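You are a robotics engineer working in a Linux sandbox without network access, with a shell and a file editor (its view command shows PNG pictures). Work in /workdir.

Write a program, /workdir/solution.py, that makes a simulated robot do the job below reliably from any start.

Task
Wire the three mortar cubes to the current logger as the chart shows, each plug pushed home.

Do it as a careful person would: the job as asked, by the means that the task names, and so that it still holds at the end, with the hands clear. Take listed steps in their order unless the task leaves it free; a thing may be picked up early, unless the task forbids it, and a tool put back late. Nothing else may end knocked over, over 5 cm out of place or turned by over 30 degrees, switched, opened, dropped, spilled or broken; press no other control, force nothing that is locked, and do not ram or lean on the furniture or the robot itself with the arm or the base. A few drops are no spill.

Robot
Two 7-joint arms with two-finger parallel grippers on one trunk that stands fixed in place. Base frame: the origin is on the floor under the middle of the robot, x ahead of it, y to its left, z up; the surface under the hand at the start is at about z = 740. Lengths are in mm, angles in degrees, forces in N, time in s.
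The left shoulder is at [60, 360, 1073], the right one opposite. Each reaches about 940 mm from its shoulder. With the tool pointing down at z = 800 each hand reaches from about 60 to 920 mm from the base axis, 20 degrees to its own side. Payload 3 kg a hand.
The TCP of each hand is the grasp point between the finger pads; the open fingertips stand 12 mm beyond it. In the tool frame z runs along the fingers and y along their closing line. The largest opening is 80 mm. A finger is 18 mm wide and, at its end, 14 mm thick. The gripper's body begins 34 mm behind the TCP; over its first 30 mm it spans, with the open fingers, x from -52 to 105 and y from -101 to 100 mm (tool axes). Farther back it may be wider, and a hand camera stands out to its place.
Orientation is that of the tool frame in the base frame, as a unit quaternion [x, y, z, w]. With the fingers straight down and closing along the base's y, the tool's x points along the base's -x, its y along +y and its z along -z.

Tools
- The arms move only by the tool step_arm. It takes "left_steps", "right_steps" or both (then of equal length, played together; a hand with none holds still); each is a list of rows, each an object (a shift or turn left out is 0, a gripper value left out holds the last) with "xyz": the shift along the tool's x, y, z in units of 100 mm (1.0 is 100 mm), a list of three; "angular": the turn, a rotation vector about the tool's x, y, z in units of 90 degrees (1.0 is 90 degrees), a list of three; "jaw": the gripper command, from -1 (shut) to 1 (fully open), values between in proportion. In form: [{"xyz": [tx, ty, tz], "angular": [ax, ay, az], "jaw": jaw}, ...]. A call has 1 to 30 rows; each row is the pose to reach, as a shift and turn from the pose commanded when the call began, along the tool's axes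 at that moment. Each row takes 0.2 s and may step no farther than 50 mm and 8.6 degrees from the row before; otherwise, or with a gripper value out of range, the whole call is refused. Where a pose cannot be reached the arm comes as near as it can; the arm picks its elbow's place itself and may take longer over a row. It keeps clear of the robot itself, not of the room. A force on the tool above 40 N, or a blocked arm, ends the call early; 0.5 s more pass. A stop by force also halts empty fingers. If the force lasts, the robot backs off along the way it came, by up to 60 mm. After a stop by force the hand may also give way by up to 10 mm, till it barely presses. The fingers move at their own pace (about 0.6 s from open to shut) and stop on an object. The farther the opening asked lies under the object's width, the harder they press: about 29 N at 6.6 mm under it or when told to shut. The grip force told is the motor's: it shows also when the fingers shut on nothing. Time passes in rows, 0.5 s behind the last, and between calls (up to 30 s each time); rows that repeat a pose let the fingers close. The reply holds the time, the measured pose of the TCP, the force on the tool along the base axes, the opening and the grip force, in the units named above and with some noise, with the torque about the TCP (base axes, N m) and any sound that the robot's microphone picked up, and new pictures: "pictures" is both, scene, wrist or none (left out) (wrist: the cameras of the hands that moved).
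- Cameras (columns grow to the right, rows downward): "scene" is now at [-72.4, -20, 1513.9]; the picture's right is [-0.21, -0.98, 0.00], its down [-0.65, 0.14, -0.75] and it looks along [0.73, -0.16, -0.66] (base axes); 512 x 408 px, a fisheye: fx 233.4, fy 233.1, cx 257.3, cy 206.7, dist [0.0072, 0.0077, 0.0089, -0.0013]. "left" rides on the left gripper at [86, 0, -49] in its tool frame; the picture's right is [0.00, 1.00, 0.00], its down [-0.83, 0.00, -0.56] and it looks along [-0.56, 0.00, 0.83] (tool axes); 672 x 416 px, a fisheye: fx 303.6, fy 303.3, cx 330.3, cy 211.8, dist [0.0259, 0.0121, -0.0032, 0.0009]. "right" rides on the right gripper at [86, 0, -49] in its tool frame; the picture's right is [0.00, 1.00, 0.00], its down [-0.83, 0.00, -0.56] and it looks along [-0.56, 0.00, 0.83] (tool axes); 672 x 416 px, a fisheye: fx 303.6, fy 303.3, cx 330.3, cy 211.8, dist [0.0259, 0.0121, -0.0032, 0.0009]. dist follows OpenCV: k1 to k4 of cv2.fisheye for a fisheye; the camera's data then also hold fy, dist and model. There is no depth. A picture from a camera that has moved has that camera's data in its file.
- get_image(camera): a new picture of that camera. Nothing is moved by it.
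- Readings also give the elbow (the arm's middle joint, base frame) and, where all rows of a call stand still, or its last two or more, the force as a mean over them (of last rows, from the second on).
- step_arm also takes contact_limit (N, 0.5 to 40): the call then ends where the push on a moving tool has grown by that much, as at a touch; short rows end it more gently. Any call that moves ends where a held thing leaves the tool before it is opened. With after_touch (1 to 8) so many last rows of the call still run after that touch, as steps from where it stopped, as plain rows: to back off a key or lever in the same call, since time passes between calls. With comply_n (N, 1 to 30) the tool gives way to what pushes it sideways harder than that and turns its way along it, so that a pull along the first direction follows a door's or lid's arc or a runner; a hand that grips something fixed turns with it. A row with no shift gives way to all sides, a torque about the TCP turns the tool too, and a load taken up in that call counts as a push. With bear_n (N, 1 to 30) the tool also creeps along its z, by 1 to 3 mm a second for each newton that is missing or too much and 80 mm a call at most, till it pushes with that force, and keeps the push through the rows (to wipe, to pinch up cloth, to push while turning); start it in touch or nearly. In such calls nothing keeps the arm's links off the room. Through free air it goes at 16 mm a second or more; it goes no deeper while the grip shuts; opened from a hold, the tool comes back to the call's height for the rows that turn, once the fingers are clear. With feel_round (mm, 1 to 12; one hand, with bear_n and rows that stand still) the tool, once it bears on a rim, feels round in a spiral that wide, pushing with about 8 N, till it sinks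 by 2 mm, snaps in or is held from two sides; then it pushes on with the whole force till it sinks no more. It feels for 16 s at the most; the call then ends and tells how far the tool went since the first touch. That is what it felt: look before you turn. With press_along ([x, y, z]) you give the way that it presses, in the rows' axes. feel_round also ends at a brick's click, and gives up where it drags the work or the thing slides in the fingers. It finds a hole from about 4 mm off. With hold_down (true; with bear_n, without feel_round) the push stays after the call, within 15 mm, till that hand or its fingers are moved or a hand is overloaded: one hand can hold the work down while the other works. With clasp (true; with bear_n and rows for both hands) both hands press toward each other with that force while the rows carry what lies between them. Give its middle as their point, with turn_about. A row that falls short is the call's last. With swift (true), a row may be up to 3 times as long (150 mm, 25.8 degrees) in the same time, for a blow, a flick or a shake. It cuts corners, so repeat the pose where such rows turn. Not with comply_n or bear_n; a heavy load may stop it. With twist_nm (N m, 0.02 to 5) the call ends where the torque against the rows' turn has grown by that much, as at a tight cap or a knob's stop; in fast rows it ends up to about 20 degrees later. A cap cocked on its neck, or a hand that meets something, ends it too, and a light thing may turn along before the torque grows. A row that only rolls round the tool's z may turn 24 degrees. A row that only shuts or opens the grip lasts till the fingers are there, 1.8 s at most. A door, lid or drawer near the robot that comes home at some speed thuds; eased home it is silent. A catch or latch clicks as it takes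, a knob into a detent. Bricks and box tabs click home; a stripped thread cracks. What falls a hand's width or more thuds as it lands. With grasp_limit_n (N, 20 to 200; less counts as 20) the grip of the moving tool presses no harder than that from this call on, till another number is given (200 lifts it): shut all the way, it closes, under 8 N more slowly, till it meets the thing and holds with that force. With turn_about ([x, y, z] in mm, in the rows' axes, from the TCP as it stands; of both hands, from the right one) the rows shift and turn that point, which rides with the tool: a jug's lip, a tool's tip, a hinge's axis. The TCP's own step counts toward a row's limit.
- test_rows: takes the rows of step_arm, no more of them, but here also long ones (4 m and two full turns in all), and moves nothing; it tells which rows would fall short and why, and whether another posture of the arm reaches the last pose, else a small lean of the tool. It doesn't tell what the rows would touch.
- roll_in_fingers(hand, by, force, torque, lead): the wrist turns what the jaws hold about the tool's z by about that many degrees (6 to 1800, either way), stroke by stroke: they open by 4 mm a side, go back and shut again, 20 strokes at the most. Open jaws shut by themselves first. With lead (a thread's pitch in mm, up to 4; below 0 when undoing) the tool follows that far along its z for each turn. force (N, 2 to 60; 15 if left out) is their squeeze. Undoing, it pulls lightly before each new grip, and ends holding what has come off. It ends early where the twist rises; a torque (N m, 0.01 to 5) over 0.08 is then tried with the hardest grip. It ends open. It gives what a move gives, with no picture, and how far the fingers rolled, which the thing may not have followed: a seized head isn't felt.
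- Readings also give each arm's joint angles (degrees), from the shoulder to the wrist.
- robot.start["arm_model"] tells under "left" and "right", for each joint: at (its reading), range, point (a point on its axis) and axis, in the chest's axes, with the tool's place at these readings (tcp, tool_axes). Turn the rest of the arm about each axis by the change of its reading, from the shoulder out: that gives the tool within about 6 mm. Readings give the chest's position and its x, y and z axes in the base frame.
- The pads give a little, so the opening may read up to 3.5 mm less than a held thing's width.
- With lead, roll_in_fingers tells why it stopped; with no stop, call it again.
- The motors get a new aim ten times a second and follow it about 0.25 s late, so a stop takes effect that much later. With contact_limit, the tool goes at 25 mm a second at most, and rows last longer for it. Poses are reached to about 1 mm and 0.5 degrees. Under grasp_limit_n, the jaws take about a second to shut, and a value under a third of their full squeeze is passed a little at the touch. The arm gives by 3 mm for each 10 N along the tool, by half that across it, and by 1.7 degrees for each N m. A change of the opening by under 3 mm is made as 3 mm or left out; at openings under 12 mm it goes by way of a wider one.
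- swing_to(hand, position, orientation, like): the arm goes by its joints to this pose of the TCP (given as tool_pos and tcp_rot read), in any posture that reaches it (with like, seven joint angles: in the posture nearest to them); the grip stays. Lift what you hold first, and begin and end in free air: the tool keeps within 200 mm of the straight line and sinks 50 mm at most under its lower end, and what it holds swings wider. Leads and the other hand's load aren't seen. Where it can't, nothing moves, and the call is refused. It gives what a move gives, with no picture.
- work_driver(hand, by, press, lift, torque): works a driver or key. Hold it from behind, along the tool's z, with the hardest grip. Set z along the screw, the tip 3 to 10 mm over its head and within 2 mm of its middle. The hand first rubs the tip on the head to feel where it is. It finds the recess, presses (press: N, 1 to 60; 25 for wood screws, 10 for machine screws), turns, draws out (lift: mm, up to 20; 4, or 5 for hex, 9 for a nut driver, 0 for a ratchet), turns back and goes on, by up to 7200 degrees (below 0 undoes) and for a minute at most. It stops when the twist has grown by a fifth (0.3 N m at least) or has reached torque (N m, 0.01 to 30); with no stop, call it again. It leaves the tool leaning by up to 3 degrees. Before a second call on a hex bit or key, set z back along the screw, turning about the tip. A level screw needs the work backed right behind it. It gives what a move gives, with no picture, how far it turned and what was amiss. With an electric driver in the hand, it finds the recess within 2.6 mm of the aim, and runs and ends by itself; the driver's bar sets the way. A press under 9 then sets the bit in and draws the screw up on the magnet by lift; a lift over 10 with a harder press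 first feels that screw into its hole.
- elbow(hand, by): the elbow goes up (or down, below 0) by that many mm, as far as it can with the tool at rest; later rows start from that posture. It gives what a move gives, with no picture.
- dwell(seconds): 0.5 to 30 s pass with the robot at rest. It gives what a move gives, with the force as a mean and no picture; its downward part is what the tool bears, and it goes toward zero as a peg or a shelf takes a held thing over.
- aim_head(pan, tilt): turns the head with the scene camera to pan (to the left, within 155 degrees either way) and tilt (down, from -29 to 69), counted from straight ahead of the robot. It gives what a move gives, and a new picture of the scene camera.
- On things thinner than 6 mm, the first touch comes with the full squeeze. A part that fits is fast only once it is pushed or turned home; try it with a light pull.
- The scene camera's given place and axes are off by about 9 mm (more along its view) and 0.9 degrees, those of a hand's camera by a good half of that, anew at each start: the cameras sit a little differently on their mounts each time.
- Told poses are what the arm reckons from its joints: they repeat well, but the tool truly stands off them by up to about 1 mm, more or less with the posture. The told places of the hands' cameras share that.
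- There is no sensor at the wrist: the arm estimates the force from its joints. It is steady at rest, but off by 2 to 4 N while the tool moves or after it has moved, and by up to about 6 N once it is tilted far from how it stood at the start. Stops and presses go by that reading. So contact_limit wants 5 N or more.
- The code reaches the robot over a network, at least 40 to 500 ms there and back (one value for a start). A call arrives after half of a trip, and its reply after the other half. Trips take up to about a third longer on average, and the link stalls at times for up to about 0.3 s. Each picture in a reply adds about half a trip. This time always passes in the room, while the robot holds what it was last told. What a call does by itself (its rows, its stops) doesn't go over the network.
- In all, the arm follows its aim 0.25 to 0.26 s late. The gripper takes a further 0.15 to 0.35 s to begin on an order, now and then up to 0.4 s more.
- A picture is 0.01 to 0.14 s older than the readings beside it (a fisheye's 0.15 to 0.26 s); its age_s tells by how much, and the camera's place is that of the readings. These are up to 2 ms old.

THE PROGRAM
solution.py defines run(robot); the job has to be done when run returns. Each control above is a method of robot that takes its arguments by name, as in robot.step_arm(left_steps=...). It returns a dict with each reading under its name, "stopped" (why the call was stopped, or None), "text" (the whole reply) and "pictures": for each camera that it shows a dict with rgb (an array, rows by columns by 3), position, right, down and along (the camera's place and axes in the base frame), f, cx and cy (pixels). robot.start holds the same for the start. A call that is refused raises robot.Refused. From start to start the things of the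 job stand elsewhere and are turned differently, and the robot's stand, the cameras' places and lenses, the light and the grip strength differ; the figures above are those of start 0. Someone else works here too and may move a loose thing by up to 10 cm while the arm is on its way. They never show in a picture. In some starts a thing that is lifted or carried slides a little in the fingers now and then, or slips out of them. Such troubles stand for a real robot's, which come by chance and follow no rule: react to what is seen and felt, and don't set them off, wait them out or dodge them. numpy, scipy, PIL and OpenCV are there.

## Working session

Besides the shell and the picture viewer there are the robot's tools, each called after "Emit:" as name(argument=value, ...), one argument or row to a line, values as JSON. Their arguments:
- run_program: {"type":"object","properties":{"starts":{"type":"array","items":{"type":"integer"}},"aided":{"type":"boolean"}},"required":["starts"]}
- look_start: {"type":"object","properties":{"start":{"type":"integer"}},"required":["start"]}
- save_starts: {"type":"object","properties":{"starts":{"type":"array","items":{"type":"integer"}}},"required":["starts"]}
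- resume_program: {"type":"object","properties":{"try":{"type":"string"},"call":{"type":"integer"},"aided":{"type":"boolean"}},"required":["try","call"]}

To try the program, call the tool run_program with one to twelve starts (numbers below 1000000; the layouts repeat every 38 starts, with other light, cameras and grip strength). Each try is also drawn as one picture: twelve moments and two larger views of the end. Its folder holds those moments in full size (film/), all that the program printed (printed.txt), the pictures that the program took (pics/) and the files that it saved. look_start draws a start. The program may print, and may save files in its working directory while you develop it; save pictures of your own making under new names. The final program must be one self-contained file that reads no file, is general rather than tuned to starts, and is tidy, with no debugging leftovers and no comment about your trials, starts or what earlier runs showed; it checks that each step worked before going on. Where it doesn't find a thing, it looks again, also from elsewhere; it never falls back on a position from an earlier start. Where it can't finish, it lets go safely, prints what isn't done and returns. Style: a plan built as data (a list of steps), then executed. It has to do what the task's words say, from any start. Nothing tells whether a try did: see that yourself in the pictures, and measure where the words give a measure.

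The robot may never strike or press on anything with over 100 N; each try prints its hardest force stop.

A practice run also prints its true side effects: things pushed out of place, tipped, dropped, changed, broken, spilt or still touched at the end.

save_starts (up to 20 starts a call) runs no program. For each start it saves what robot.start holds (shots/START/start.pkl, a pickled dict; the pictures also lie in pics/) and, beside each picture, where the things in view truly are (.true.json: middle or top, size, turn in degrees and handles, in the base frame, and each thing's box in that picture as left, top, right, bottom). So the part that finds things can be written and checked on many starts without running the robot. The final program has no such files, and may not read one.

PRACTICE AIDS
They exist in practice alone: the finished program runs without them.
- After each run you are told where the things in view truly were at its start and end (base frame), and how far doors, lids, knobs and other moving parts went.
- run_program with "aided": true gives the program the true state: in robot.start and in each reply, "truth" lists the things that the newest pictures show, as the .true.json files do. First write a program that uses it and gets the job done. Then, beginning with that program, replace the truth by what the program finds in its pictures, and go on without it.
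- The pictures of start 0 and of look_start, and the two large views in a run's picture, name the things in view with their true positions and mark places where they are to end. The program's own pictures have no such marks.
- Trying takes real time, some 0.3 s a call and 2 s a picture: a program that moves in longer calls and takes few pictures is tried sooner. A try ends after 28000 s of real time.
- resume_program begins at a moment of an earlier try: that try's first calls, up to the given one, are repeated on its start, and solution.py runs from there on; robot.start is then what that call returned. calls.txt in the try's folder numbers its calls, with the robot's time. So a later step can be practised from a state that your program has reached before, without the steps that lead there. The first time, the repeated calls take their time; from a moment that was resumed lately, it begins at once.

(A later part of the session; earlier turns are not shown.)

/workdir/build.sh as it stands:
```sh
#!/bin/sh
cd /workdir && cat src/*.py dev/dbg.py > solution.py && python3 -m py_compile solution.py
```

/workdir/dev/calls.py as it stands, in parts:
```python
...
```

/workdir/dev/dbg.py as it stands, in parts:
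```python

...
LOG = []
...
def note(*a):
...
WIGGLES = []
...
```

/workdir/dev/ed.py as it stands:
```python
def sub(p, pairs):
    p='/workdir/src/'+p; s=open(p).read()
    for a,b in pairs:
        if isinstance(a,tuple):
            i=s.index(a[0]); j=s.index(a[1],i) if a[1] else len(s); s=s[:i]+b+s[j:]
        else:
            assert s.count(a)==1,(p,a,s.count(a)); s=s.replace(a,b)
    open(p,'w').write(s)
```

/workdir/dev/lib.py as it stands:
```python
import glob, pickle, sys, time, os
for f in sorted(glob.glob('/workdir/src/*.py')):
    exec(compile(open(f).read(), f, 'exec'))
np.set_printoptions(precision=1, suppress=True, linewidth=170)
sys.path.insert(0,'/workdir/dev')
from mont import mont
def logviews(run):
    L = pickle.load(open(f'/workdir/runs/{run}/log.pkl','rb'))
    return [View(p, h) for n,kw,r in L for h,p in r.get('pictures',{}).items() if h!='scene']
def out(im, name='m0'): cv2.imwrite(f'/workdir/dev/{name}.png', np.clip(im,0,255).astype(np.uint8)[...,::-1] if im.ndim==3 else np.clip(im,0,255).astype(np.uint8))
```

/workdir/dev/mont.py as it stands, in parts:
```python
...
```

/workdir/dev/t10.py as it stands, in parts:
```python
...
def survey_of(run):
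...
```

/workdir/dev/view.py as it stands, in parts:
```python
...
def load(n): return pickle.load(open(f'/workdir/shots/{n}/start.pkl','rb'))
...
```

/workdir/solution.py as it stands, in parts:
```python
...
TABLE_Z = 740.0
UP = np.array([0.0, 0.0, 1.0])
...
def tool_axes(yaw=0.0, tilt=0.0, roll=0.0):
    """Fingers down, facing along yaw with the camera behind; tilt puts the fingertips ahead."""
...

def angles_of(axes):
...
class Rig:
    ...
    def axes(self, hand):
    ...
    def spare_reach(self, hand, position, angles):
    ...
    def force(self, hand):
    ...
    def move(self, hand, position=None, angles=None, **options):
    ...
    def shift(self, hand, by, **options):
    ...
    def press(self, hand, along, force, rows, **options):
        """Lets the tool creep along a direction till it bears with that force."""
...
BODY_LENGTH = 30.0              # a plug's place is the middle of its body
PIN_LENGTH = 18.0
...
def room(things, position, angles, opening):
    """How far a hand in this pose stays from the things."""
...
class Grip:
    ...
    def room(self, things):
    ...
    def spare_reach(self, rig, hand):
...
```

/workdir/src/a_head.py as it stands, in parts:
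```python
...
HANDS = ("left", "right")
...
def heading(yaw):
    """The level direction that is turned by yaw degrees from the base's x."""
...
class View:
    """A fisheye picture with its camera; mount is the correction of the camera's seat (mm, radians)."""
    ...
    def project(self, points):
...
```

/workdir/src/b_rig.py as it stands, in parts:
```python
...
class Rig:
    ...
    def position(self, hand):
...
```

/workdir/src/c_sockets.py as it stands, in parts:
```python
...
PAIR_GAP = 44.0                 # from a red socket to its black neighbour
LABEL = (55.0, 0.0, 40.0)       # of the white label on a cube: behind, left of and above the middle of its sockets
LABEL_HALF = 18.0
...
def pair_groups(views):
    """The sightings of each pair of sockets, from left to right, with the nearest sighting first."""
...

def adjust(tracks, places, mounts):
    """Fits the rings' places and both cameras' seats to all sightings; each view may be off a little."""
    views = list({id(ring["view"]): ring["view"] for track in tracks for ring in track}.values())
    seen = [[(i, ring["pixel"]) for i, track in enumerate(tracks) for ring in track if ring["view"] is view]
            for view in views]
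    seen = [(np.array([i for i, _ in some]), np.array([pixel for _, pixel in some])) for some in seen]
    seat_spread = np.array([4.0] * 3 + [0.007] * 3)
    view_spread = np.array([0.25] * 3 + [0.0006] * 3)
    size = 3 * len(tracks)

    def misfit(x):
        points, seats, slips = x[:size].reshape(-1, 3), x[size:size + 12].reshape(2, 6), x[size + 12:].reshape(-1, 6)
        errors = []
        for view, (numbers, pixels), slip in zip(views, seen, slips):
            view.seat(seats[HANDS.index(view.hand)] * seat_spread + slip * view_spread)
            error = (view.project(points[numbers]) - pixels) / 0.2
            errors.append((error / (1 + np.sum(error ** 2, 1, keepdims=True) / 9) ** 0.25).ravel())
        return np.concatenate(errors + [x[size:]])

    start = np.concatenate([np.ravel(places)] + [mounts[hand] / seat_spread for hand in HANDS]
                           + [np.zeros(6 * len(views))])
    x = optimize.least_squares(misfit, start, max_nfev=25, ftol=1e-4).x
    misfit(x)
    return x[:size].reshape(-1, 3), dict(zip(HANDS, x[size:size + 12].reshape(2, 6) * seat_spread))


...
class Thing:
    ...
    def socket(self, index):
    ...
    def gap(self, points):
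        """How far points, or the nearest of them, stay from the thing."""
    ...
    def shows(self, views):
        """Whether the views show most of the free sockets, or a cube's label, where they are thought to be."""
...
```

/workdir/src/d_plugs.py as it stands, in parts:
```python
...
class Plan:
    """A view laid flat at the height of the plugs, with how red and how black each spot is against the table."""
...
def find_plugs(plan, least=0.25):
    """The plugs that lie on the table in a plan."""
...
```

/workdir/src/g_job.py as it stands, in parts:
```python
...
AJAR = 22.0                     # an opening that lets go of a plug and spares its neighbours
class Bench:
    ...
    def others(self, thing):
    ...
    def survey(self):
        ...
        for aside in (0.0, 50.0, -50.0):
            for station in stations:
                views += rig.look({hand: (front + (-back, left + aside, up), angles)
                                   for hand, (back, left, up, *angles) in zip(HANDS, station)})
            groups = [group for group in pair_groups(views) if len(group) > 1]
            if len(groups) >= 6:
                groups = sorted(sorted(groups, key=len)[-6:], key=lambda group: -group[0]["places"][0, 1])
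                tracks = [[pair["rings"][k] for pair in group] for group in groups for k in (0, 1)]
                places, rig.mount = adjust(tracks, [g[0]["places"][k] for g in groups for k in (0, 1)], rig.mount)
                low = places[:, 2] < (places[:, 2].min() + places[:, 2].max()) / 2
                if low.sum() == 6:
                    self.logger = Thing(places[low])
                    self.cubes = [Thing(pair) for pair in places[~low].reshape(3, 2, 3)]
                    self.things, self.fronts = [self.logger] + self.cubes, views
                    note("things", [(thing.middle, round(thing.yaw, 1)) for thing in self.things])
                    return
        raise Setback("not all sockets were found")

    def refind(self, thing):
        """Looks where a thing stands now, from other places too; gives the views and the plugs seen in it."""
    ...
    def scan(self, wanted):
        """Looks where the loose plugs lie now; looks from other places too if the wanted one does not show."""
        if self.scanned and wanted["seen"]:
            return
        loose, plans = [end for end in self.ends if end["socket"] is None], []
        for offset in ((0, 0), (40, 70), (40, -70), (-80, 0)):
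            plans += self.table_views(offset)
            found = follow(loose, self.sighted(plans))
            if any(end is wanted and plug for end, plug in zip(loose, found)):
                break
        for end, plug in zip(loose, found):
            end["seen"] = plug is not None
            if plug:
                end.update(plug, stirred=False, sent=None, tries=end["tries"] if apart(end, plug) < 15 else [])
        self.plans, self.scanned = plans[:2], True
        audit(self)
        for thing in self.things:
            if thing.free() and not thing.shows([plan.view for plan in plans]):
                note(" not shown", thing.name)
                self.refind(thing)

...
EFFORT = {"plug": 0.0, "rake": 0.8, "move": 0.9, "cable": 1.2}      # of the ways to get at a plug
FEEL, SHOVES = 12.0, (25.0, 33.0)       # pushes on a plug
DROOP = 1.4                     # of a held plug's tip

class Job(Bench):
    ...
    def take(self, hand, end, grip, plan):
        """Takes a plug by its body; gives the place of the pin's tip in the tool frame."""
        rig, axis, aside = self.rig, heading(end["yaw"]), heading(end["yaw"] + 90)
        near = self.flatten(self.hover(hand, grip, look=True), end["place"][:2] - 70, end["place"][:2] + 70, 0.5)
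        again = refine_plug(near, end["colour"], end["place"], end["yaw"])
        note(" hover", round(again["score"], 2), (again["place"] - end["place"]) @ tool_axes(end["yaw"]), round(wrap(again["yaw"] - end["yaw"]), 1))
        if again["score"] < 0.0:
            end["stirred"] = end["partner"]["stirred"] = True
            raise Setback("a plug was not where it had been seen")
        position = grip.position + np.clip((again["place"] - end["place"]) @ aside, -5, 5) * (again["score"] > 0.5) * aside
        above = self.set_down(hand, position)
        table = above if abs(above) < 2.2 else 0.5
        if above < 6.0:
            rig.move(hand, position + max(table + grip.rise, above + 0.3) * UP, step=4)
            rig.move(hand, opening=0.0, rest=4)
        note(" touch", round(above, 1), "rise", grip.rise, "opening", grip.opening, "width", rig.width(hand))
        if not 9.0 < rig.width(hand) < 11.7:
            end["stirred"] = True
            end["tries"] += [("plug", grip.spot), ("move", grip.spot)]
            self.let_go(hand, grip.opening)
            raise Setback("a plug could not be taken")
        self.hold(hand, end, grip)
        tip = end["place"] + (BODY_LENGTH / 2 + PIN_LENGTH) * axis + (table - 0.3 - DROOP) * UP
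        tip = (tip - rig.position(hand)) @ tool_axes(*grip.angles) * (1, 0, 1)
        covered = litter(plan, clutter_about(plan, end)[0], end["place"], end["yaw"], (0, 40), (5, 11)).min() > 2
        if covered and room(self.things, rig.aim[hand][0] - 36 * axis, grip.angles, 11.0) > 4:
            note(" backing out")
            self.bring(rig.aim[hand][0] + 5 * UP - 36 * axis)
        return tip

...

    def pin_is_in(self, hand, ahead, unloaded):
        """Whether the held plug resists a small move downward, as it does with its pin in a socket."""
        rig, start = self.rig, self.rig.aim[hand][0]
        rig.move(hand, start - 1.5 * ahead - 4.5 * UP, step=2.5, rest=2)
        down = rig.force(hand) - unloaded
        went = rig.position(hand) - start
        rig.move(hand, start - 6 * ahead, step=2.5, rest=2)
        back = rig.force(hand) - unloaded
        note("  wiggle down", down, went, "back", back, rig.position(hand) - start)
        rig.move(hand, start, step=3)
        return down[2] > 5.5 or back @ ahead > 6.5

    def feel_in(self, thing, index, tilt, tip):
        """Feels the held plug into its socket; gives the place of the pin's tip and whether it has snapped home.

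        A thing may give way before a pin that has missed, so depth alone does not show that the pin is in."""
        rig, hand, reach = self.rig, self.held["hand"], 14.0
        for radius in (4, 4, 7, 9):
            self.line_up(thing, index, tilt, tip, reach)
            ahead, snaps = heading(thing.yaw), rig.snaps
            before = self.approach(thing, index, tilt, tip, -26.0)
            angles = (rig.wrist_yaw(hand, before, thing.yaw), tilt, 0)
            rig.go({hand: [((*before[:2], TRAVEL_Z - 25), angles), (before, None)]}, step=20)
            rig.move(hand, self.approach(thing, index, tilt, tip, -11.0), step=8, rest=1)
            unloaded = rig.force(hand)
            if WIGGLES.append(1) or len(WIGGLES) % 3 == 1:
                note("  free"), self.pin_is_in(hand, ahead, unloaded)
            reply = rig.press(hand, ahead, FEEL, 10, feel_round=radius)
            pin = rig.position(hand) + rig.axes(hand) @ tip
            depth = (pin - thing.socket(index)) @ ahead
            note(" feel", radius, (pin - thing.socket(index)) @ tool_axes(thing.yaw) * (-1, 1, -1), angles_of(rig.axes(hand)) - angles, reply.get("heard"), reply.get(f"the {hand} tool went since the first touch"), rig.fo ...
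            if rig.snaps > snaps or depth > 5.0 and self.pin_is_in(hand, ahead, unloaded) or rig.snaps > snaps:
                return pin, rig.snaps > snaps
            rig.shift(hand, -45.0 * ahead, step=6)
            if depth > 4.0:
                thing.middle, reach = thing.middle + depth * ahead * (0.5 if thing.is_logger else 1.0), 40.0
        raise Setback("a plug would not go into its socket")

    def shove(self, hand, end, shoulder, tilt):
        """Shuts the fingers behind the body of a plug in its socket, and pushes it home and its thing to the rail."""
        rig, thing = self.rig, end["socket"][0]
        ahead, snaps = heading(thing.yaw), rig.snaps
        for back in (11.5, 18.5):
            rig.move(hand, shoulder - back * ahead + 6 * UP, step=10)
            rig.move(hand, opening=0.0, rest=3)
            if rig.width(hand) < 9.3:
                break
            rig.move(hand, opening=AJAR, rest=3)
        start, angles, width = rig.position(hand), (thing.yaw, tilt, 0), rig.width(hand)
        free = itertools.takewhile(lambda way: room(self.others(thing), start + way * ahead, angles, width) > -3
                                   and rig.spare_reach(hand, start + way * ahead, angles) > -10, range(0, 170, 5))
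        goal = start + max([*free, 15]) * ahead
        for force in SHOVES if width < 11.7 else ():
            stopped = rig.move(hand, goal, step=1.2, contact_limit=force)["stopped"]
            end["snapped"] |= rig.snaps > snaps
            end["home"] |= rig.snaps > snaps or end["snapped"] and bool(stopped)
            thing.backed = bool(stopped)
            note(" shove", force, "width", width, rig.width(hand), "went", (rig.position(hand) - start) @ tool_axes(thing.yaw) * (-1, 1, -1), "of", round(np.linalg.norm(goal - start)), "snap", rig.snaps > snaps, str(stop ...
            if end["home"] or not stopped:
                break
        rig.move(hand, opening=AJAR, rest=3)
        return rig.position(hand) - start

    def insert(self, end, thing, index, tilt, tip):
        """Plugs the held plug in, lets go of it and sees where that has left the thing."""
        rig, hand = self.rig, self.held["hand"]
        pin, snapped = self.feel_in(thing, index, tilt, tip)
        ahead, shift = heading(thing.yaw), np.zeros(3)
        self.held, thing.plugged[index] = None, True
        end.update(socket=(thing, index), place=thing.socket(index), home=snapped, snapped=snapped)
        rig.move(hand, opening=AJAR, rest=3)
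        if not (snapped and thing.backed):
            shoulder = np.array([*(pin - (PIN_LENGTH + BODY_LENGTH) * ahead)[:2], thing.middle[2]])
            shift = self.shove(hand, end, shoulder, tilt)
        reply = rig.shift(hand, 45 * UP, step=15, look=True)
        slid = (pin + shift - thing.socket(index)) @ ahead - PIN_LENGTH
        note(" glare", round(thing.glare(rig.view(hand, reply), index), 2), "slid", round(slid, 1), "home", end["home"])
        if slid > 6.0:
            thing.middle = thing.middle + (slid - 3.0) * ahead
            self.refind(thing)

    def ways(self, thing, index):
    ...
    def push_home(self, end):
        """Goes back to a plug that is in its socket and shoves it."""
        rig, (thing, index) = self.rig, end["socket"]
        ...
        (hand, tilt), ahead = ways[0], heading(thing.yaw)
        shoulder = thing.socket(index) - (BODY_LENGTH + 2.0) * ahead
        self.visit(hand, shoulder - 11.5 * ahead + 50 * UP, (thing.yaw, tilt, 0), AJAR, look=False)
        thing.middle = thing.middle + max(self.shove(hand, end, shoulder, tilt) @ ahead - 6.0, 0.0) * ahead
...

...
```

```bash
cd /workdir; for s in 11 19 12; do echo "== $s"; grep -v "tug\|spelt\|inspect\|hover\|label\|^things" runs/014_start$s/notes.txt | sed 's/hand): the force on the tool changed by as m.*call/STOP/; s/and): the force on the tool changed by as m.*call/STOP/' | cut -c1-160 | grep -v "^  File\|^    \|Traceback"; done
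```

```text
== 11
links [('cube A', '2'), ('cube B', '3'), ('cube C', '1')]
edge 380.8389678579655
plug black 6 [ 598.5 -108.7] 110 seen True -> the logger 1 t 32.1 call 14
 choice rake left cost 0.86 trouble 0.06 tilt 20.0 yaw 0 along -30
 rake [ 630.7 -128.4  745.5] 20.0 touch 1.0 way 20
plug black 6 [ 580.7 -107.6] 105 seen True -> the logger 1 t 62.2 call 30
 choice plug right cost 0.17 trouble 0.0 tilt 10.0 yaw 106 along -4
 touch -0.1 rise 0.0 opening 22.0 width 10.2
 lined up {0, 1, 3, 4, 5} [1.1 1.2 0. ] -0.0 w 10.2 F [ 1.6 -0.1  1. ] side False
  free
  wiggle down [1.2 0.8 0.4] [-1.5  0.1 -5.1] back [ 1.7  1.2 -1. ] [-5.8  0.4 -0.2]
 feel 4 [12.4  0.1 -0.9] [-0.5 -1.2 -0.4] None [6.9, 0.4, 0.5] [ 0.9 -0.2  0.5] 10.2 : it sank and bears  call 46
  wiggle down [ 0.7 -1.8  3.7] [ 0.   0.  -0.3] back [ 7.7  2.4 -2.8] [-4.2 -0.3  0.3]
 shove 25.0 width 9.2 1.4 went [ 3.   0.3 -1.4] of 90 snap False  STOP 53
 shove 33.0 width 9.2 1.4 went [ 3.3  1.1 -2.5] of 90 snap False  STOP 54
 glare 0.4 slid -2.2 home False
 refound the logger [710.1  16.9 778.9] -0.1 moved [-0.8 -2.6  0. ] looks 1 {0, 1, 2, 3, 4, 5}
  check the logger 1 [(0.78, ([-1.3, -1.2]))] ring True glare 0.54 call 61
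 shove 25.0 width 1.4 1.4 went [ 0.8 -0.2 -0.7] of 165 snap False STOP 65
 shove 33.0 width 1.4 1.4 went [ 0.9  0.  -1.2] of 165 snap False STOP 66
 refound the logger [710.7  16.8 778.9] -0.1 moved [ 0.7 -0.2  0. ] looks 1 {0, 1, 2, 3, 4, 5}
 refound the logger [709.5  16.6 778.9] -0.1 moved [-1.2 -0.2 -0. ] looks 1 {0, 1, 2, 3, 4, 5}
  check the logger 1 [(0.8, ([-1.2, -1.1]))] ring True glare 0.54 call 71
 shove 25.0 width 1.4 1.4 went [ 0.7  0.  -0.6] of 165 snap False STOP 75
 shove 33.0 width 1.4 1.4 went [ 1.   0.  -0.9] of 165 snap False STOP 76
 refound the logger [710.4  17.1 778.9] -0.0 moved [0.9 0.5 0. ] looks 1 {0, 1, 2, 3, 4, 5}
 refound the logger [710.3  17.  778.9] -0.1 moved [-0.1 -0.1 -0. ] looks 1 {0, 1, 2, 3, 4, 5}
  check the logger 1 [(0.79, ([-1.1, -1.1]))] ring True glare 0.53 call 81
 shove 25.0 width 1.4 1.4 went [ 0.7 -0.2 -0.4] of 165 snap False STOP 85
 shove 33.0 width 1.4 1.4 went [ 0.8  0.3 -1. ] of 165 snap False STOP 86
 refound the logger [710.3  17.  778.9] -0.1 moved [0. 0. 0.] looks 1 {0, 1, 2, 3, 4, 5}
 refound the logger [710.3  16.9 778.9] -0.1 moved [ 0.  -0.1  0. ] looks 1 {0, 1, 2, 3, 4, 5}
  check the logger 1 [(0.78, ([-1.2, -1.2]))] ring True glare 0.48 call 91
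 shove 25.0 width 1.4 1.4 went [ 0.8 -0.2 -1.1] of 165 snap False STOP 95
 shove 33.0 width 1.4 1.4 went [ 1.4 -0.3 -1.6] of 165 snap False STOP 96
 refound the logger [709.2  16.1 778.9] -0.1 moved [-1.2 -0.8  0. ] looks 1 {0, 1, 2, 3, 4, 5}
 refound the logger [710.7  17.  778.9] -0.1 moved [ 1.6  0.9 -0. ] looks 1 {0, 1, 2, 3, 4, 5}
  check the logger 1 [(0.82, ([-1.2, -1.2]))] ring True glare 0.48 call 101
 shove 25.0 width 1.4 1.4 went [ 0.3 -0.2 -0.8] of 165 snap False STOP 105
 shove 33.0 width 1.4 1.4 went [ 0.8 -0.5 -1. ] of 165 snap False STOP 106
 refound the logger [710.1  16.5 778.9] -0.1 moved [-0.6 -0.5  0. ] looks 1 {0, 1, 2, 3, 4, 5}
 refound the logger [710.8  16.8 778.9] -0.1 moved [0.7 0.3 0. ] looks 1 {0, 1, 2, 3, 4, 5}
  check the logger 1 [(0.82, ([-1.2, -1.6]))] ring True glare 0.39 call 111
RuntimeError: time cap

== 19
links [('cube A', '2'), ('cube B', '3'), ('cube C', '1')]
edge 379.4448529213404
plug red 0 [471.9 106.9] -52 seen True -> cube A 0 t 32.4 call 14
 choice plug left cost 0.11 trouble 0.0 tilt 10.0 yaw -52 along -4
 touch 0.4 rise 0.0 opening 22.0 width 10.2
 lined up {0, 1} [0.8 0.3 0. ] -5.7 w 10.2 F [ 1.6 -0.3 -1.7] side True
  free
  wiggle down [ 0.2 -0.3 -0.5] [-1.  -0.2 -4.4] back [ 1.6 -1.  -1.2] [-6.5  0.9  0.1]
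 feel 4 [14.9  1.   0.6] [-0.2 -0.5 -0.1] None [8.6, -0.1, 0.4] [ 0.5  0.  -0.6] 10.2  it sank and bears a call 32
  wiggle down [-0.6  0.4  7. ] [-0.1  0.  -0.3] back [ 4.9  0.3 -1.4] [-3.8  0.8  0. ]
 shove 25.0 width 9.0 0.6 went [59.3  0.8  0.1] of 165 snap False STOP 40
 shove 33.0 width 9.0 0.6 went [59.9  1.6 -1.2] of 165 snap False hand): the force on the tool passed its limit  call 41
 glare 1.0 slid 56.6 home False
 refound cube A [703.1 326.6 797.6] -11.9 moved [ 3.9 -1.9  0. ] looks 1 {1}
 refound cube A [703.4 326.  797.6] -12.0 moved [ 0.2 -0.5  0. ] looks 1 {1}
  check cube A 0 [(0.77, ([-7.8, -0. ]))] ring True glare 0.66 call 46
 shove 25.0 width 1.6 1.9 went [ 3.3  1.1 -1.1] of 115 snap False STOP 53
 shove 33.0 width 1.6 1.9 went [ 8.2  0.8 -2.1] of 115 snap True hand): the force on the tool passed its limit  call 54
 refound cube A [703.1 325.1 797.6] -12.0 moved [-0.3 -0.9  0. ] looks 1 {1}
 not shown cube A
 refound cube A [703.2 326.6 797.6] -12.2 moved [0.1 1.5 0. ] looks 1 {1}
plug red 1 [435.2  76. ] -30 seen True -> the logger 2 t 156.5 call 64
 choice plug left cost 0.08 trouble 0.0 tilt 10.0 yaw -30 along -4
 touch 0.3 rise 0.0 opening 22.0 width 10.5
 lined up {0, 1, 2, 3, 4, 5} [-0.  -0.3  0. ] -2.0 w 10.2 F [-1.5 -1.3 -0.1] side False
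 feel 4 [13.   0.6 -0.4] [-0.  -0.9  0. ] None [6.9, -0.2, 0.4] [-0.3 -0.7 -3.9] 10.2  it sank and bears a call 82
  wiggle down [-0.1  1.8  3. ] [-0.2 -0.3 -0.9] back [6.5 0.2 1.5] [-4.6  0.1 -1.6]
 lined up {0, 1, 2, 3, 4, 5} [-6.1 -0.  -0. ] -2.1 w 10.2 F [-0.1 -0.7 -1.7] side False
 feel 4 [ 9.1  0.7 -3.4] [ 0.5 -2.5  0.2] None [11.0, 0.6, -0.7] [-0.7  0.7 -2.3] 10.2  it sank and bears a call 92
  wiggle down [0.1 2.  7. ] [ 0.   0.  -0.1] back [ 2.8 -0.1 -1. ] [-5.6  0.  -0.5]
RuntimeError: time cap

== 12
links [('cube A', '2'), ('cube B', '3'), ('cube C', '1')]
edge 429.24994826363707
plug black 6 [ 515.  -144.6] 46 seen True -> cube C 1 t 32.2 call 14
 choice plug right cost 0.1 trouble 0.0 tilt 10.0 yaw 46 along -4
 touch 0.4 rise 0.0 opening 22.0 width 10.3
 lined up {0, 1} [-0.3 -0.3  0. ] 0.0 w 10.3 F [-0.4  0.8  1. ] side True
  free
  wiggle down [1.2 0.  0.4] [-1.9  0.  -4.6] back [3.1 0.1 1.4] [-6.3  0.   0. ]
 feel 4 [14.5 -0.5  0.7] [-0.2 -0.2 -0.4] None [12.5, -0.3, 1.0] [ 0.4 -0.1  1.1] 10.1 : it sank and bears  call 32
  wiggle down [ 0.3 -1.3  7.2] [ 0.   0.  -0.3] back [ 8.2  0.7 -1.6] [-3.9  0.5 -0.1]
 shove 25.0 width 9.0 0.9 went [ 2.3 -0.3 -1.6] of 165 snap False  STOP 39
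 shove 33.0 width 9.0 0.9 went [ 6.9  0.1 -2.5] of 165 snap True  STOP 40
 glare 0.27 slid 3.1 home True
 not shown cube A
 refound cube A [758.8 374.9 796.4] 1.7 moved [ 0.2 -0.1  0. ] looks 1 {0, 1}
plug black 7 [ 510.4 -121.2] 123 seen True -> the logger 1 t 113.2 call 49
 choice plug right cost 0.25 trouble 0.0 tilt 22.0 yaw 122 along -4
 touch 0.3 rise 0.0 opening 22.0 width 10.1
 lined up {0, 1, 3, 4, 5} [-0.1  1.5  0. ] -7.0 w 10.1 F [-0.5 -0.9 -0.2] side False
 feel 4 [15.1 -0.6  0.6] [-0.3 -0.1 -0.5] None [12.2, -1.6, 0.8] [0.  0.4 0.5] 10.1 : it sank and bears  call 64
  wiggle down [ 1.1 -1.7  6.4] [-0.1  0.  -0.3] back [ 3.9 -1.   1.3] [-5.1  0.5  0.1]
 shove 25.0 width 1.5 1.5 went [20.8  6.4 -0.5] of 100 snap True  STOP 74
 glare 0.63 slid 17.5 home True
 refound the logger [736.3  22.9 777.2] -10.3 moved [-5.5  2.3  0. ] looks 1 {0, 1, 2, 3, 4, 5}
plug black 8 [636.  -24.4] 100 seen True -> cube B 1 t 198.1 call 85
 choice rake left cost 0.84 trouble 0.04 tilt 20.0 yaw 0 along -16
 rake [662.5 -35.6 745.5] 20.0 touch 0.2 way 44
plug black 8 [589.5 -30.2] 95 seen True -> cube B 1 t 224.9 call 98
RuntimeError: time cap
```

```bash
cd /workdir/dev; python3 calls.py 014_start11 44 66 | cut -c1-175; python3 - <<'E'
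from t10 import *
L,V,T=survey_of('014_start11'); ims=[]
ks=[i+1 for i,(n,kw,r) in enumerate(L) if r.get('pictures') and i>50]
print(ks)
for k in (ks[0],ks[1],ks[-1]):
    v=V(k); p=v.project(T[0].socket(1)-(15,0,0)).astype(int)
    ims.append(cv2.resize(np.ascontiguousarray(v.rgb[p[1]-50:p[1]+50,p[0]-60:p[0]+60][::-1,::-1]),None,fx=4,fy=4,interpolation=cv2.INTER_CUBIC)*1.5)
out(np.hstack(ims))
E
```

```text
44 t=99.8  r[5] [655.6  91.6 788.6] [-0.1 10.1 -0.2] F[1.  1.3 1.6] w10.2 
45 t=100.9  r[2] [661.5  91.1 789.1] [-0.1 10.1 -0.2] F[1.5 0.4 0.6] w10.2 
46 t=106.0 {'bear_n': 12.0, 'feel_round': 4} r[10] [685.1  91.7 788.6] [-0.5  8.8 -0.4] F[ 0.9 -0.2  0.5] w10.2 the right tool went since the first touch: [6.9, 0.4, 0.5] stop
47 t=107.4  r[4] [685.1  91.7 788.3] [-0.7  9.3 -0.4] F[ 0.  -1.7  6.3] w10.2 
48 t=108.9  r[5] [680.9  91.4 788.9] [-0.4  8.9 -0.3] F[ 7.   2.5 -0.2] w10.2 
49 t=110.1  r[3] [683.8  91.9 788.7] [-0.6  8.7 -0.5] F[-3.8 -2.2  2.5] w10.2 
50 t=112.3  r[4] [683.8  91.9 788.7] [-0.6  8.7 -0.5] F[ 1.5 -0.3  0.9] w22.4 
51 t=113.5  r[3] [664.2  91.4 785.4] [-0.6  8.7 -0.5] F[ 1.7 -0.2  0. ] w22.4 
52 t=115.2  r[4] [664.3  91.4 785.4] [-0.6  8.7 -0.5] F[ 1.8 -0.5  0. ] w9.2 
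53 t=118.3 {'contact_limit': 25.0} r[30] [667.3  91.7 784. ] [-0.4  8.3 -0.8] F[-2.7 -0.5  0.8] w1.4 stopped in row 13 (right hand): the force on the tool changed by as much a
54 t=121.4 {'contact_limit': 33.0} r[30] [667.6  92.5 782.9] [-0.2  7.5 -0.7] F[-3.9 -2.1  1.8] w1.4 stopped in row 12 (right hand): the force on the tool changed by as much a
55 t=124.0  r[4] [667.7  92.  783.7] [-0.3  7.5 -0.7] F[ 1.2  0.3 -0.3] w21.4 
56 t=125.3  r[4] [668.8  93.  827.6] [-0.3  7.5 -0.7] F[ 1.1 -0.4 -0.5] w21.4 
57 t=126.3  r[2] [669.1  92.5 904.6] [-0.3  7.5 -0.7] F[ 0.9  0.1 -0.9] w21.4 
58 t=127.3  r[2] [668.9  92.3 960.1] [-0.2  7.5 -0.7] F[ 1.4 -0.7 -0.8] w21.4 
59 t=130.4 {'hand': 'right', 'position': [390.0, -400.0, 1060.0], 'orientation': [0.0, 1.0, 0.0, 0.0], 'like': [-6.911227119024681, 0.0, 0.0, 120.0, 0.0, 60.0, -6.911227119024
60 t=133.0 {'hand': 'left', 'position': [615.8229091113562, 5.191060730821377, 970.0], 'orientation': [0.0, 0.9990482215818577, 0.0, 0.04361938736533599], 'like': [32.55208051
61 t=134.2  l[3] [615.6   5.7 914.9] [-0.1  5.   0. ] F[-1.1  0.5 -1.3] w79.9 
62 t=136.5  l[5] [666.6  88.7 828.6] [ 0.3 10.  -0.3] F[-0.9  0.2  1.1] w22.4 
63 t=138.0  l[5] [666.3  88.6 785.3] [ 0.3 10.  -0.3] F[0.6 0.6 1.6] w22.4 
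64 t=139.8  l[4] [666.4  88.8 785.5] [ 0.3 10.  -0.3] F[-0.1  1.6  1.3] w1.4 
65 t=142.5 {'contact_limit': 25.0} l[30] [667.2  88.6 784.8] [-0.   9.5  0.3] F[-2.6  2.   1.5] w1.4 stopped in row 10 (left hand): the force on the tool changed by as much as
66 t=145.2 {'contact_limit': 33.0} l[30] [667.3  88.8 784.3] [-0.1  9.3  0.4] F[-3.7  3.4  2.8] w1.4 stopped in row 11 (left hand): the force on the tool changed by as much as
[56, 61, 70, 71, 80, 81, 90, 91, 100, 101, 110, 111]
```

View /workdir/dev/m0.png

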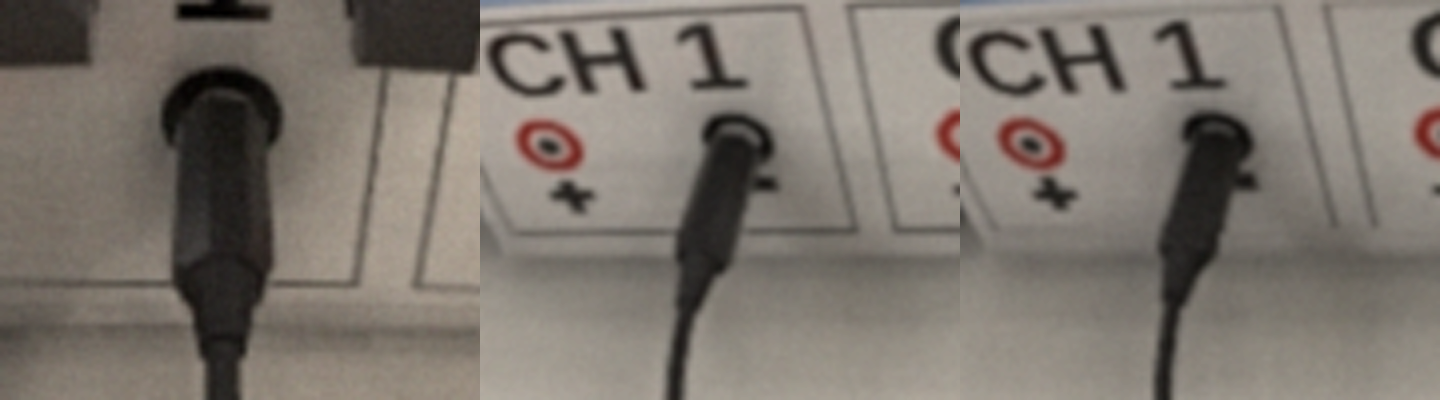

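```bash
cd /workdir; cat > dev/x1.py <<'E'
import numpy as np, math
from scipy.spatial.transform import Rotation
np.set_printoptions(precision=1, suppress=True, linewidth=170)
def run(robot):
    h='left'; st=robot.start
    A=Rotation.from_quat(st[h+'_tcp_rot']).as_matrix(); p0=np.array(st[h+'_tool_pos'])
    def call(tag,shifts,**kw):
        rows=[{'xyz':(np.array(s,float)@A/100).tolist()} for s in shifts]
        if 'bear_n' in kw: kw['press_along']=(np.array([1.,0,0])@A).tolist()
        r=robot.step_arm(pictures='none',**{h+'_steps':rows},**kw)
        print(tag,round(r['t'],1),np.array(r[h+'_tool_pos'])-p0,np.array(r[h+'_contact_force']),np.array(r[h+'_ft_torque'])*10,r.get('heard'),str(r['stopped'])[:80])
        return r.get('heard')
    for f in (15,20,25,29):
        if call(f'bear {f}',[(0,0,0)]*12,bear_n=f): return
    if call('bear comply',[(0,0,0)]*12,bear_n=29,comply_n=1): return
    for z in (1.5,1.5,-4.5,-1.5):
        if call(f'bear z {z}',[(0,0,z)]*8,bear_n=29): return
E
cp dev/x1.py solution.py
```

```text
(no output)
```

Emit:
resume_program(
  try="014_start11",
  call=64,
)

```text
start 11: the program ran to its end; ended at 155 s after 5 calls; force stops 0; side effects: lg plug6a is still touched; lg black lead3 is still touched; picture: runs/015_start11/film.png
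truly, at the start (base frame, mm): red lead middle [472.0, 317.0, 742.0]; red plug middle [423.0, 131.0, 746.0], turned -9.0 degrees; red plug middle [462.0, 124.0, 746.0], turned -9.0 degrees; black lead middle [558.0, 223.0, 742.0]; black plug middle [487.0, 43.0, 746.0], turned -15.0 degrees; black plug middle [525.0, 32.0, 746.0], turned -15.0 degrees; red lead middle [624.0, 278.0, 743.0]; red plug middle [582.0, 111.0, 746.0], turned -33.0 degrees; red plug middle [615.0, 89.0, 746.0], turned -32.0 degrees; black lead middle [483.0, -215.0, 742.0]; black plug middle [416.0, -32.0, 746.0], turned 16.0 degrees; black plug middle [456.0, -25.0, 746.0], turned 14.0 degrees; red lead middle [543.0, -254.0, 743.0]; red plug middle [499.0, -67.0, 746.0], turned 8.0 degrees; red plug middle [539.0, -59.0, 746.0], turned 7.0 degrees; black lead middle [621.0, -281.0, 742.0]
truly, at the end (base frame, mm): red lead middle [472.0, 317.0, 742.0]; red plug middle [423.0, 131.0, 746.0], turned -9.0 degrees; red plug middle [462.0, 124.0, 746.0], turned -9.0 degrees; black lead middle [558.0, 223.0, 742.0]; black plug middle [487.0, 43.0, 746.0], turned -15.0 degrees; black plug middle [525.0, 32.0, 746.0], turned -16.0 degrees; red lead middle [624.0, 278.0, 743.0]; red plug middle [582.0, 111.0, 746.0], turned -33.0 degrees; red plug middle [615.0, 89.0, 746.0], turned -32.0 degrees; black lead middle [483.0, -215.0, 742.0]; black plug middle [416.0, -32.0, 746.0], turned 14.0 degrees; black plug middle [456.0, -25.0, 746.0], turned 14.0 degrees; red lead middle [543.0, -254.0, 743.0]; red plug middle [499.0, -67.0, 746.0], turned 9.0 degrees; red plug middle [539.0, -59.0, 746.0], turned 6.0 degrees; black lead middle [536.0, -64.0, 752.0]
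bear 15 142.8 [ 1.5 -0.2 -1. ] [-16.1   4.9   3.2] [-3.5  0.2 -0.7] None None
bear 20 145.8 [ 1.6 -0.2 -1.4] [-19.1   5.5   3.8] [-3.6  0.4 -0.6] None None
bear 25 148.7 [ 1.8 -0.2 -1.5] [-24.8   6.5   5. ] [-3.5  0.8 -0.3] None None
bear 29 151.7 [ 1.8 -0.2 -1.5] [-28.6   7.1   5.9] [-3.3  0.8 -0.1] None None
bear comply 154.7 [ 4.8  0.2 -0.7] [-28.    1.2   1.8] [-2.3  0.9 -0.8] snap None
```

```bash
cd /workdir/dev; python3 - <<'E'
from ed import sub
sub('c_sockets.py',[
('''def adjust(tracks, places, mounts):
    """Fits the rings' places and both cameras' seats to all sightings; each view may be off a little."""''','''def adjust(tracks, places, mounts, height_spread):
    """Fits the rings' places and both cameras' seats to all sightings; each view may be off a little."""'''),
('errors + [x[size:]])','errors + [x[size:], (points[:, 2] - places[:, 2]) / height_spread])')])
E
cat > t24.py <<'E'
from lib import *
import json
for run in ['014_start11','014_start12','014_start19','013_start0','013_start4','013_start5','013_start7']:
    L=pickle.load(open(f'/workdir/runs/{run}/log.pkl','rb')); s=run.split('start')[1]
    k=[i for i,(n,kw,r) in enumerate(L) if len(r.get('pictures',{}))==1][0]
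    views=[View(p,h) for n,kw,r in L[:k] for h,p in r.get('pictures',{}).items()]
    groups=[g for g in pair_groups(views) if len(g)>1]
    groups=sorted(sorted(groups,key=len)[-6:],key=lambda g:-g[0]['places'][0,1])
    tracks=[[pair['rings'][k] for pair in g] for g in groups for k in (0,1)]
    P0=np.array([g[0]['places'][k] for g in groups for k in (0,1)])
    P1,M1=adjust(tracks,P0,{h:np.zeros(6) for h in HANDS},1e3)
    Q=P1.copy(); Q[:,2]=np.where(Q[:,2]<788,780,800)
    P2,M2=adjust(tracks,Q,M1,0.3)
    k2=[i for i,(n,kw,r) in enumerate(L) if len(r.get('pictures',{}))==2 and i>k][0]
    tr=[]
    for f in glob.glob(f'/workdir/shots/{s}/pics/*.true.json'):
        J=json.load(open(f)); J=J if isinstance(J,list) else J.get('things',J)
        tr+=[(t.get('middle') or t.get('top')) for t in J if 'plug' in t['name']]
    tr=np.array(tr)
    print(run,'z0',P0[::2,2],'z',P1[::2,2],'shift',(P2-P1).mean(0),'gap',np.linalg.norm(P2[::2]-P2[1::2],axis=1).mean().round(2))
    for M,P in((M1,P1),(M2,P2)):
        o=[]
        for h in HANDS:
            v=View(L[k2][2]['pictures'][h],h,M[h]); x=P[4:10,0].mean()
            ps=[p for p in find_plugs(Plan(v,(x-330,v.position[1]-250),(x-30,v.position[1]+250)),0.7)]
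            e=[]
            for p in ps:
                c=p['place']+9*heading(p['yaw']); d=c-tr[np.argmin(np.linalg.norm(tr-c,axis=1))]
                if np.linalg.norm(d)<8: e.append(d[:2])
            o.append((np.mean(e,0),round(float(np.sqrt(np.mean(np.square(e)))),1)) if e else None)
        print('    ',o)
E
python3 t24.py 2>&1 | sed 's/array//g'
```

```text
014_start11 z0 [804.8 807.6 787.5 787.6 779.  798.4] z [799.  798.7 778.9 778.8 778.9 799.5] shift [0.  0.1 1. ] gap 43.72
Traceback (most recent call last):
  File "/workdir/dev/t24.py", line 28, in <module>
    c=p['place']+9*heading(p['yaw']); d=c-tr[np.argmin(np.linalg.norm(tr-c,axis=1))]
                                                                      ~~^~
ValueError: operands could not be broadcast together with shapes (30,) (3,) 
```

```bash
cd /workdir/dev; python3 -c "
import json,glob
J=json.load(open(glob.glob('/workdir/shots/11/pics/*scene*.true.json')[0])); print(str(J)[:500])"
```

```text
{'time_s': 0.0, 'things': [{'name': 'red lead', 'centre': [472.0, 317.0, 742.0], 'corners': [[467.0, 156.0, 746.0], [509.0, 457.0, 742.0], [480.0, 462.0, 742.0], [428.0, 162.0, 746.0]], 'top_z': 746.0, 'box': [156, 214, 225, 234]}, {'name': 'red plug', 'centre': [423.0, 131.0, 746.0], 'size': [11.0, 11.0, 48.0], 'yaw': -9.0, 'tilt': 90, 'foot_top_z': [740.0, 751.0]}, {'name': 'red plug', 'centre': [462.0, 124.0, 746.0], 'size': [11.0, 11.0, 48.0], 'yaw': -9.0, 'tilt': 90, 'foot_top_z': [740.0, 7
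```

```bash
cd /workdir/dev; sed -i "s/(t.get('middle') or t.get('top'))/t['centre']/" t24.py; python3 t24.py 2>&1 | sed 's/array//g'
```

```text
014_start11 z0 [804.8 807.6 787.5 787.6 779.  798.4] z [799.  798.7 778.9 778.8 778.9 799.5] shift [0.  0.1 1. ] gap 43.72
     [(([ 1., -1.]), 1.2), (([ 1.1, -0.8]), 1.0)]
     [(([ 1.4, -1.2]), 1.4), (([ 1.5, -0.2]), 1.2)]
014_start12 z0 [797.8 798.4 778.3 779.1 774.4 794.5] z [796.4 796.5 776.8 777.2 777.3 797.2] shift [0.3 0.3 3. ] gap 43.88
     [(([-0.7, -1.1]), 1.3), (([-1.7, -0.7]), 1.4)]
     [(([ 1.1, -1.5]), 1.5), (([-0.3,  0. ]), 0.3)]
014_start19 z0 [799.9 801.4 781.5 781.1 779.9 799. ] z [797.5 797.4 777.6 778.1 778.5 798.9] shift [0.1 0.1 1.9] gap 43.94
     [(([-0.2, -0. ]), 0.5), (([-0.5, -0.1]), 0.8)]
     [(([ 1. , -0.3]), 0.8), (([0.6, 0.5]), 0.8)]
013_start0 z0 [805.1 807.5 786.7 788.  786.4 804.3] z [798.9 798.8 778.8 778.7 779.1 800. ] shift [0.  0.1 0.9] gap 43.96
     [(([ 0.2, -0.4]), 0.4), (([-0.3, -0.6]), 0.6)]
     [(([ 0.8, -0.4]), 0.7), (([0.1, 0.1]), 0.4)]
013_start4 z0 [802.4 804.4 786.1 785.7 780.8 799.2] z [797.6 798.3 778.3 778.7 779.1 799.9] shift [0.1 0.2 1.2] gap 43.81
     [(([ 0.4, -1.1]), 0.9), (([ 0.6, -1.3]), 1.1)]
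     [(([ 1. , -0.8]), 1.0), (([ 1.2, -0.3]), 1.0)]
013_start5 z0 [796.1 794.2 773.9 774.8 780.5 801.7] z [799.5 798.6 778.6 778.6 778.7 798.5] shift [ 0.  -0.1  1.2] gap 43.9
     [(([-0.8,  0.3]), 0.7), (([0.1, 1.4]), 1.1)]
     [(([ 0. , -0.2]), 0.6), (([0.5, 1.6]), 1.2)]
013_start7 z0 [798.9 799.1 779.3 780.1 769.2 787.8] z [795.8 796.6 777.2 777.3 778.  799.1] shift [0.3 0.4 2.5] gap 43.78
     [(([-1.4, -0.7]), 1.2), (([-1.1, -0.4]), 1.0)]
     [(([ 0.1, -0.6]), 0.5), (([0.2, 0.7]), 0.7)]
```

```bash
cd /workdir/dev; python3 - <<'E'
from ed import sub
sub('c_sockets.py',[
('LABEL = (55.0','SOCKET_HEIGHTS = (40.0, 60.0)   # above the table: of the logger, of a cube\nLABEL = (55.0')])
sub('g_job.py',[
('''                places, rig.mount = adjust(tracks, [g[0]["places"][k] for g in groups for k in (0, 1)], rig.mount)
''','''                places, rig.mount = adjust(tracks, np.concatenate([group[0]["places"] for group in groups]), rig.mount, 1e3)
'''),
('''                if low.sum() == 6:
''','''                if low.sum() == 6:
                    places[:, 2] = heights = TABLE_Z + np.where(low, *SOCKET_HEIGHTS)
                    places, rig.mount = adjust(tracks, places, rig.mount, 0.3)
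                    places[:, 2] = heights
'''),
('''FEEL, SHOVES = 12.0, (25.0, 33.0)       # pushes on a plug
DROOP = 1.4                     # of a held plug's tip''','''FEELING, SLIDING, LATCHING = 12.0, 22.0, 29.0       # pushes on a plug'''),
('(table - 0.3 - DROOP) * UP','table * UP'),
('''            if thing.free() and not thing.shows(''','''            if thing.gap(wanted["place"]) < 110 and thing.free() and not thing.shows('''),
(('    def pin_is_in','    def feel_in'),'''    def pin_is_in(self, hand, ahead):
        """Whether the held plug resists a small move downward, as it does with its pin in a socket."""
        rig, start = self.rig, self.rig.position(hand)
        relief = 1.5 + 0.4 * max(-rig.force(hand) @ ahead, 0.0)
        rig.move(hand, start - relief * ahead - 4.5 * UP, step=2.5, rest=1)
        sunk = start[2] - rig.position(hand)[2]
        note("  wiggle", rig.position(hand) - start, rig.force(hand))
        rig.shift(hand, 4.5 * UP, step=3)
        return sunk < 2.0

'''),
('''            unloaded = rig.force(hand)
            if WIGGLES.append(1) or len(WIGGLES) % 3 == 1:
                note("  free"), self.pin_is_in(hand, ahead, unloaded)
''',''),
('ahead, FEEL, 10,','ahead, FEELING, 10,'),
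('''            if rig.snaps > snaps or depth > 5.0 and self.pin_is_in(hand, ahead, unloaded) or rig.snaps > snaps:
                return pin, rig.snaps > snaps''','''            if rig.snaps > snaps or depth > 5.0 and self.pin_is_in(hand, ahead):
                return rig.position(hand) + rig.axes(hand) @ tip, rig.snaps > snaps'''),
(('    def shove(','    def insert('),'''    def shove(self, hand, end, shoulder, tilt):
        """Shuts the fingers behind a plug in its socket, slides its thing to the rail and pushes the plug home.

        A plug jams under a push that is not straight, so the hand gives way sideways, and a thing that
        has slid far, and has turned by it, is left to be looked at first. Gives how far the hand went."""
        rig, thing = self.rig, end["socket"][0]
        ahead, snaps = heading(thing.yaw), rig.snaps
        for back in (12.0, 19.0):
            rig.move(hand, shoulder - (back + 0.15 * tilt) * ahead + 6 * UP, step=10)
            rig.move(hand, opening=0.0, rest=3)
            if rig.width(hand) < 6.0:
                break
            rig.move(hand, opening=AJAR, rest=3)
        start, angles, width = rig.position(hand), (thing.yaw, tilt, 0), rig.width(hand)
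        free = itertools.takewhile(lambda way: room(self.others(thing), start + way * ahead, angles, width) > -3
                                   and rig.spare_reach(hand, start + way * ahead, angles) > -10, range(0, 170, 5))
        goal = start + max([*free, 20]) * ahead
        thing.backed = bool(rig.move(hand, goal, step=1.6, contact_limit=SLIDING)["stopped"])
        note(" shove width", width, "went", (rig.position(hand) - start) @ tool_axes(thing.yaw) * (-1, 1, -1), "of", round(np.linalg.norm(goal - start)), "snap", rig.snaps > snaps, "backed", thing.backed, "call", len(LOG))
        for _ in range(2):
            if not (end["home"] or rig.snaps > snaps) and thing.backed and (rig.position(hand) - start) @ ahead < 18.0:
                reply = rig.press(hand, ahead, LATCHING, 12, comply_n=1.0)
                note("  latch", (rig.position(hand) - start) @ tool_axes(thing.yaw) * (-1, 1, -1), angles_of(rig.axes(hand)) - angles, rig.force(hand), "snap", rig.snaps > snaps, reply["stopped"])
                end["home"] = end["snapped"]
        if rig.snaps > snaps:
            end["home"] = end["snapped"] = True
        went = rig.position(hand) - start
        rig.shift(hand, -(1.0 + 0.4 * max(-rig.force(hand) @ ahead, 0.0)) * ahead, step=4)
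        rig.move(hand, opening=AJAR, rest=3)
        return went

'''),
('''        if slid > 6.0:
            thing.middle = thing.middle + (slid - 3.0) * ahead
            self.refind(thing)
''','''        if slid > 5.0 or abs(shift @ heading(thing.yaw + 90)) > 4.0:
            thing.middle = thing.middle + slid * ahead
            if end["home"]:
                self.refind(thing)
'''),
('''- PIN_LENGTH
        note(" glare"''','''- PIN_LENGTH - 2.5
        note(" glare"'''),
('''shoulder - 11.5 * ahead + 50 * UP''','''shoulder - 14.0 * ahead + 50 * UP'''),
('''        shoulder = thing.socket(index) - (BODY_LENGTH + 2.0) * ahead''','''        shoulder = thing.socket(index) - (BODY_LENGTH + (0.0 if end["home"] else 5.0)) * ahead'''),
])
E
cd ..; sed -i '/^WIGGLES/d; s/^CAP = .*/CAP = 1750/' dev/dbg.py; ./build.sh; grep -n "lost=" solution.py
```

```text
247:                self._follow(hand, some[-1], lost=reply["stopped"] or short or "bear_n" in options)
261:            self._follow(hand, (np.array(position, float), axes), lost=reply["stopped"])
```

```bash
cd /workdir/dev; python3 - <<'E'
import pickle,glob,numpy as np
np.set_printoptions(precision=1,suppress=True)
for f in sorted(glob.glob('/workdir/runs/01[03]*/log.pkl')):
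    L=pickle.load(open(f,'rb')); c=0
    for i,(n,kw,r) in enumerate(L[:-1]):
        for h in('left','right'):
            if 'bear_n' in kw and h+'_steps' in kw and r[h+'_contact_force'][0]<-9 and h+'_steps' in L[i+1][1] and 'bear_n' not in L[i+1][1] and c<3:
                r2=L[i+1][2]; c+=1
                print(f.split('/')[3],i+1,r[h+'_contact_force'],'next rows',np.array(L[i+1][1][h+'_steps'][-1]['xyz'])*100,L[i+1][1][h+'_steps'][-1].get('jaw'),'moved',np.subtract(r2[h+'_tool_pos'],r[h+'_tool_pos']),r2[h+'_contact_force'])
E
```

```text
010_start0 38 [-13.7, 1.3, 0.3] next rows [19.9  1.  -9.3] None moved [-16.8   1.9   1.9] [2.3, -0.7, -1.9]
010_start0 63 [-10.3, 6.0, 5.0] next rows [0. 0. 0.] -0.4 moved [ 0.   0.  -0.1] [-1.5, 0.7, 0.8]
010_start0 380 [-11.5, -4.0, 7.6] next rows [17.8 -0.  -3.2] None moved [-15.8  -0.1  -2.4] [0.8, -1.8, 0.6]
010_start10 17 [-13.5, 0.5, -0.7] next rows [19.3 -5.8 -8.9] None moved [-16.2  -7.5   1.4] [-0.2, 1.3, -2.8]
010_start10 33 [-14.1, 2.0, -0.9] next rows [20.   1.4 -9.1] None moved [-17.7   3.    1.6] [0.7, 1.1, 0.6]
010_start10 49 [-13.0, 1.3, -1.0] next rows [20.  -1.9 -9. ] None moved [-17.3  -1.6   0.5] [0.6, 2.2, -1.7]
010_start2 24 [-14.7, 1.8, 0.7] next rows [20.   1.2 -9.1] None moved [-17.    0.5   1.1] [-0.5, 0.9, 1.2]
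010_start2 39 [-13.4, 1.0, 0.7] next rows [20.  -1.3 -9.1] None moved [-16.6  -0.5   1.4] [-0.1, -0.2, 0.0]
010_start5 17 [-11.8, -1.4, -0.1] next rows [19.6 -4.1 -9.1] None moved [-17.5  -4.5   1.3] [1.0, -0.5, -0.2]
010_start5 26 [-13.6, 0.2, 1.4] next rows [19.5  5.  -8.9] None moved [-17.5   4.2   1.7] [0.3, -0.7, 0.6]
010_start7 39 [-12.8, -4.1, -0.6] next rows [19.7 -3.9 -9. ] None moved [-16.4  -4.7   2.1] [0.2, -3.1, 0.3]
013_start4 36 [-16.6, 2.3, 5.2] next rows [44.5 -0.7 -6.4] None moved [-37.8  -0.7   1.5] [8.0, 1.0, 0.9]
013_start4 67 [-10.1, 0.3, 2.1] next rows [44.7  2.1 -4.9] None moved [-42.3  -6.5   0.6] [1.3, -0.1, 1.0]
013_start5 105 [-9.6, -2.5, 0.2] next rows [0. 0. 0.] -0.44999999999999996 moved [-0.1  0.   0. ] [-2.5, -1.9, -1.0]
```

```bash
cd /workdir/dev; python3 - <<'E'
from ed import sub
sub('g_job.py',[('''        went = rig.position(hand) - start
        rig.shift(hand, -(1.0 + 0.4 * max(-rig.force(hand) @ ahead, 0.0)) * ahead, step=4)
        rig.move(hand, opening=AJAR, rest=3)
        return went
''','''        rig.move(hand, opening=AJAR, rest=3)
        return rig.position(hand) - start
''')])
E
cd ..; ./build.sh
```

```text
(no output)
```

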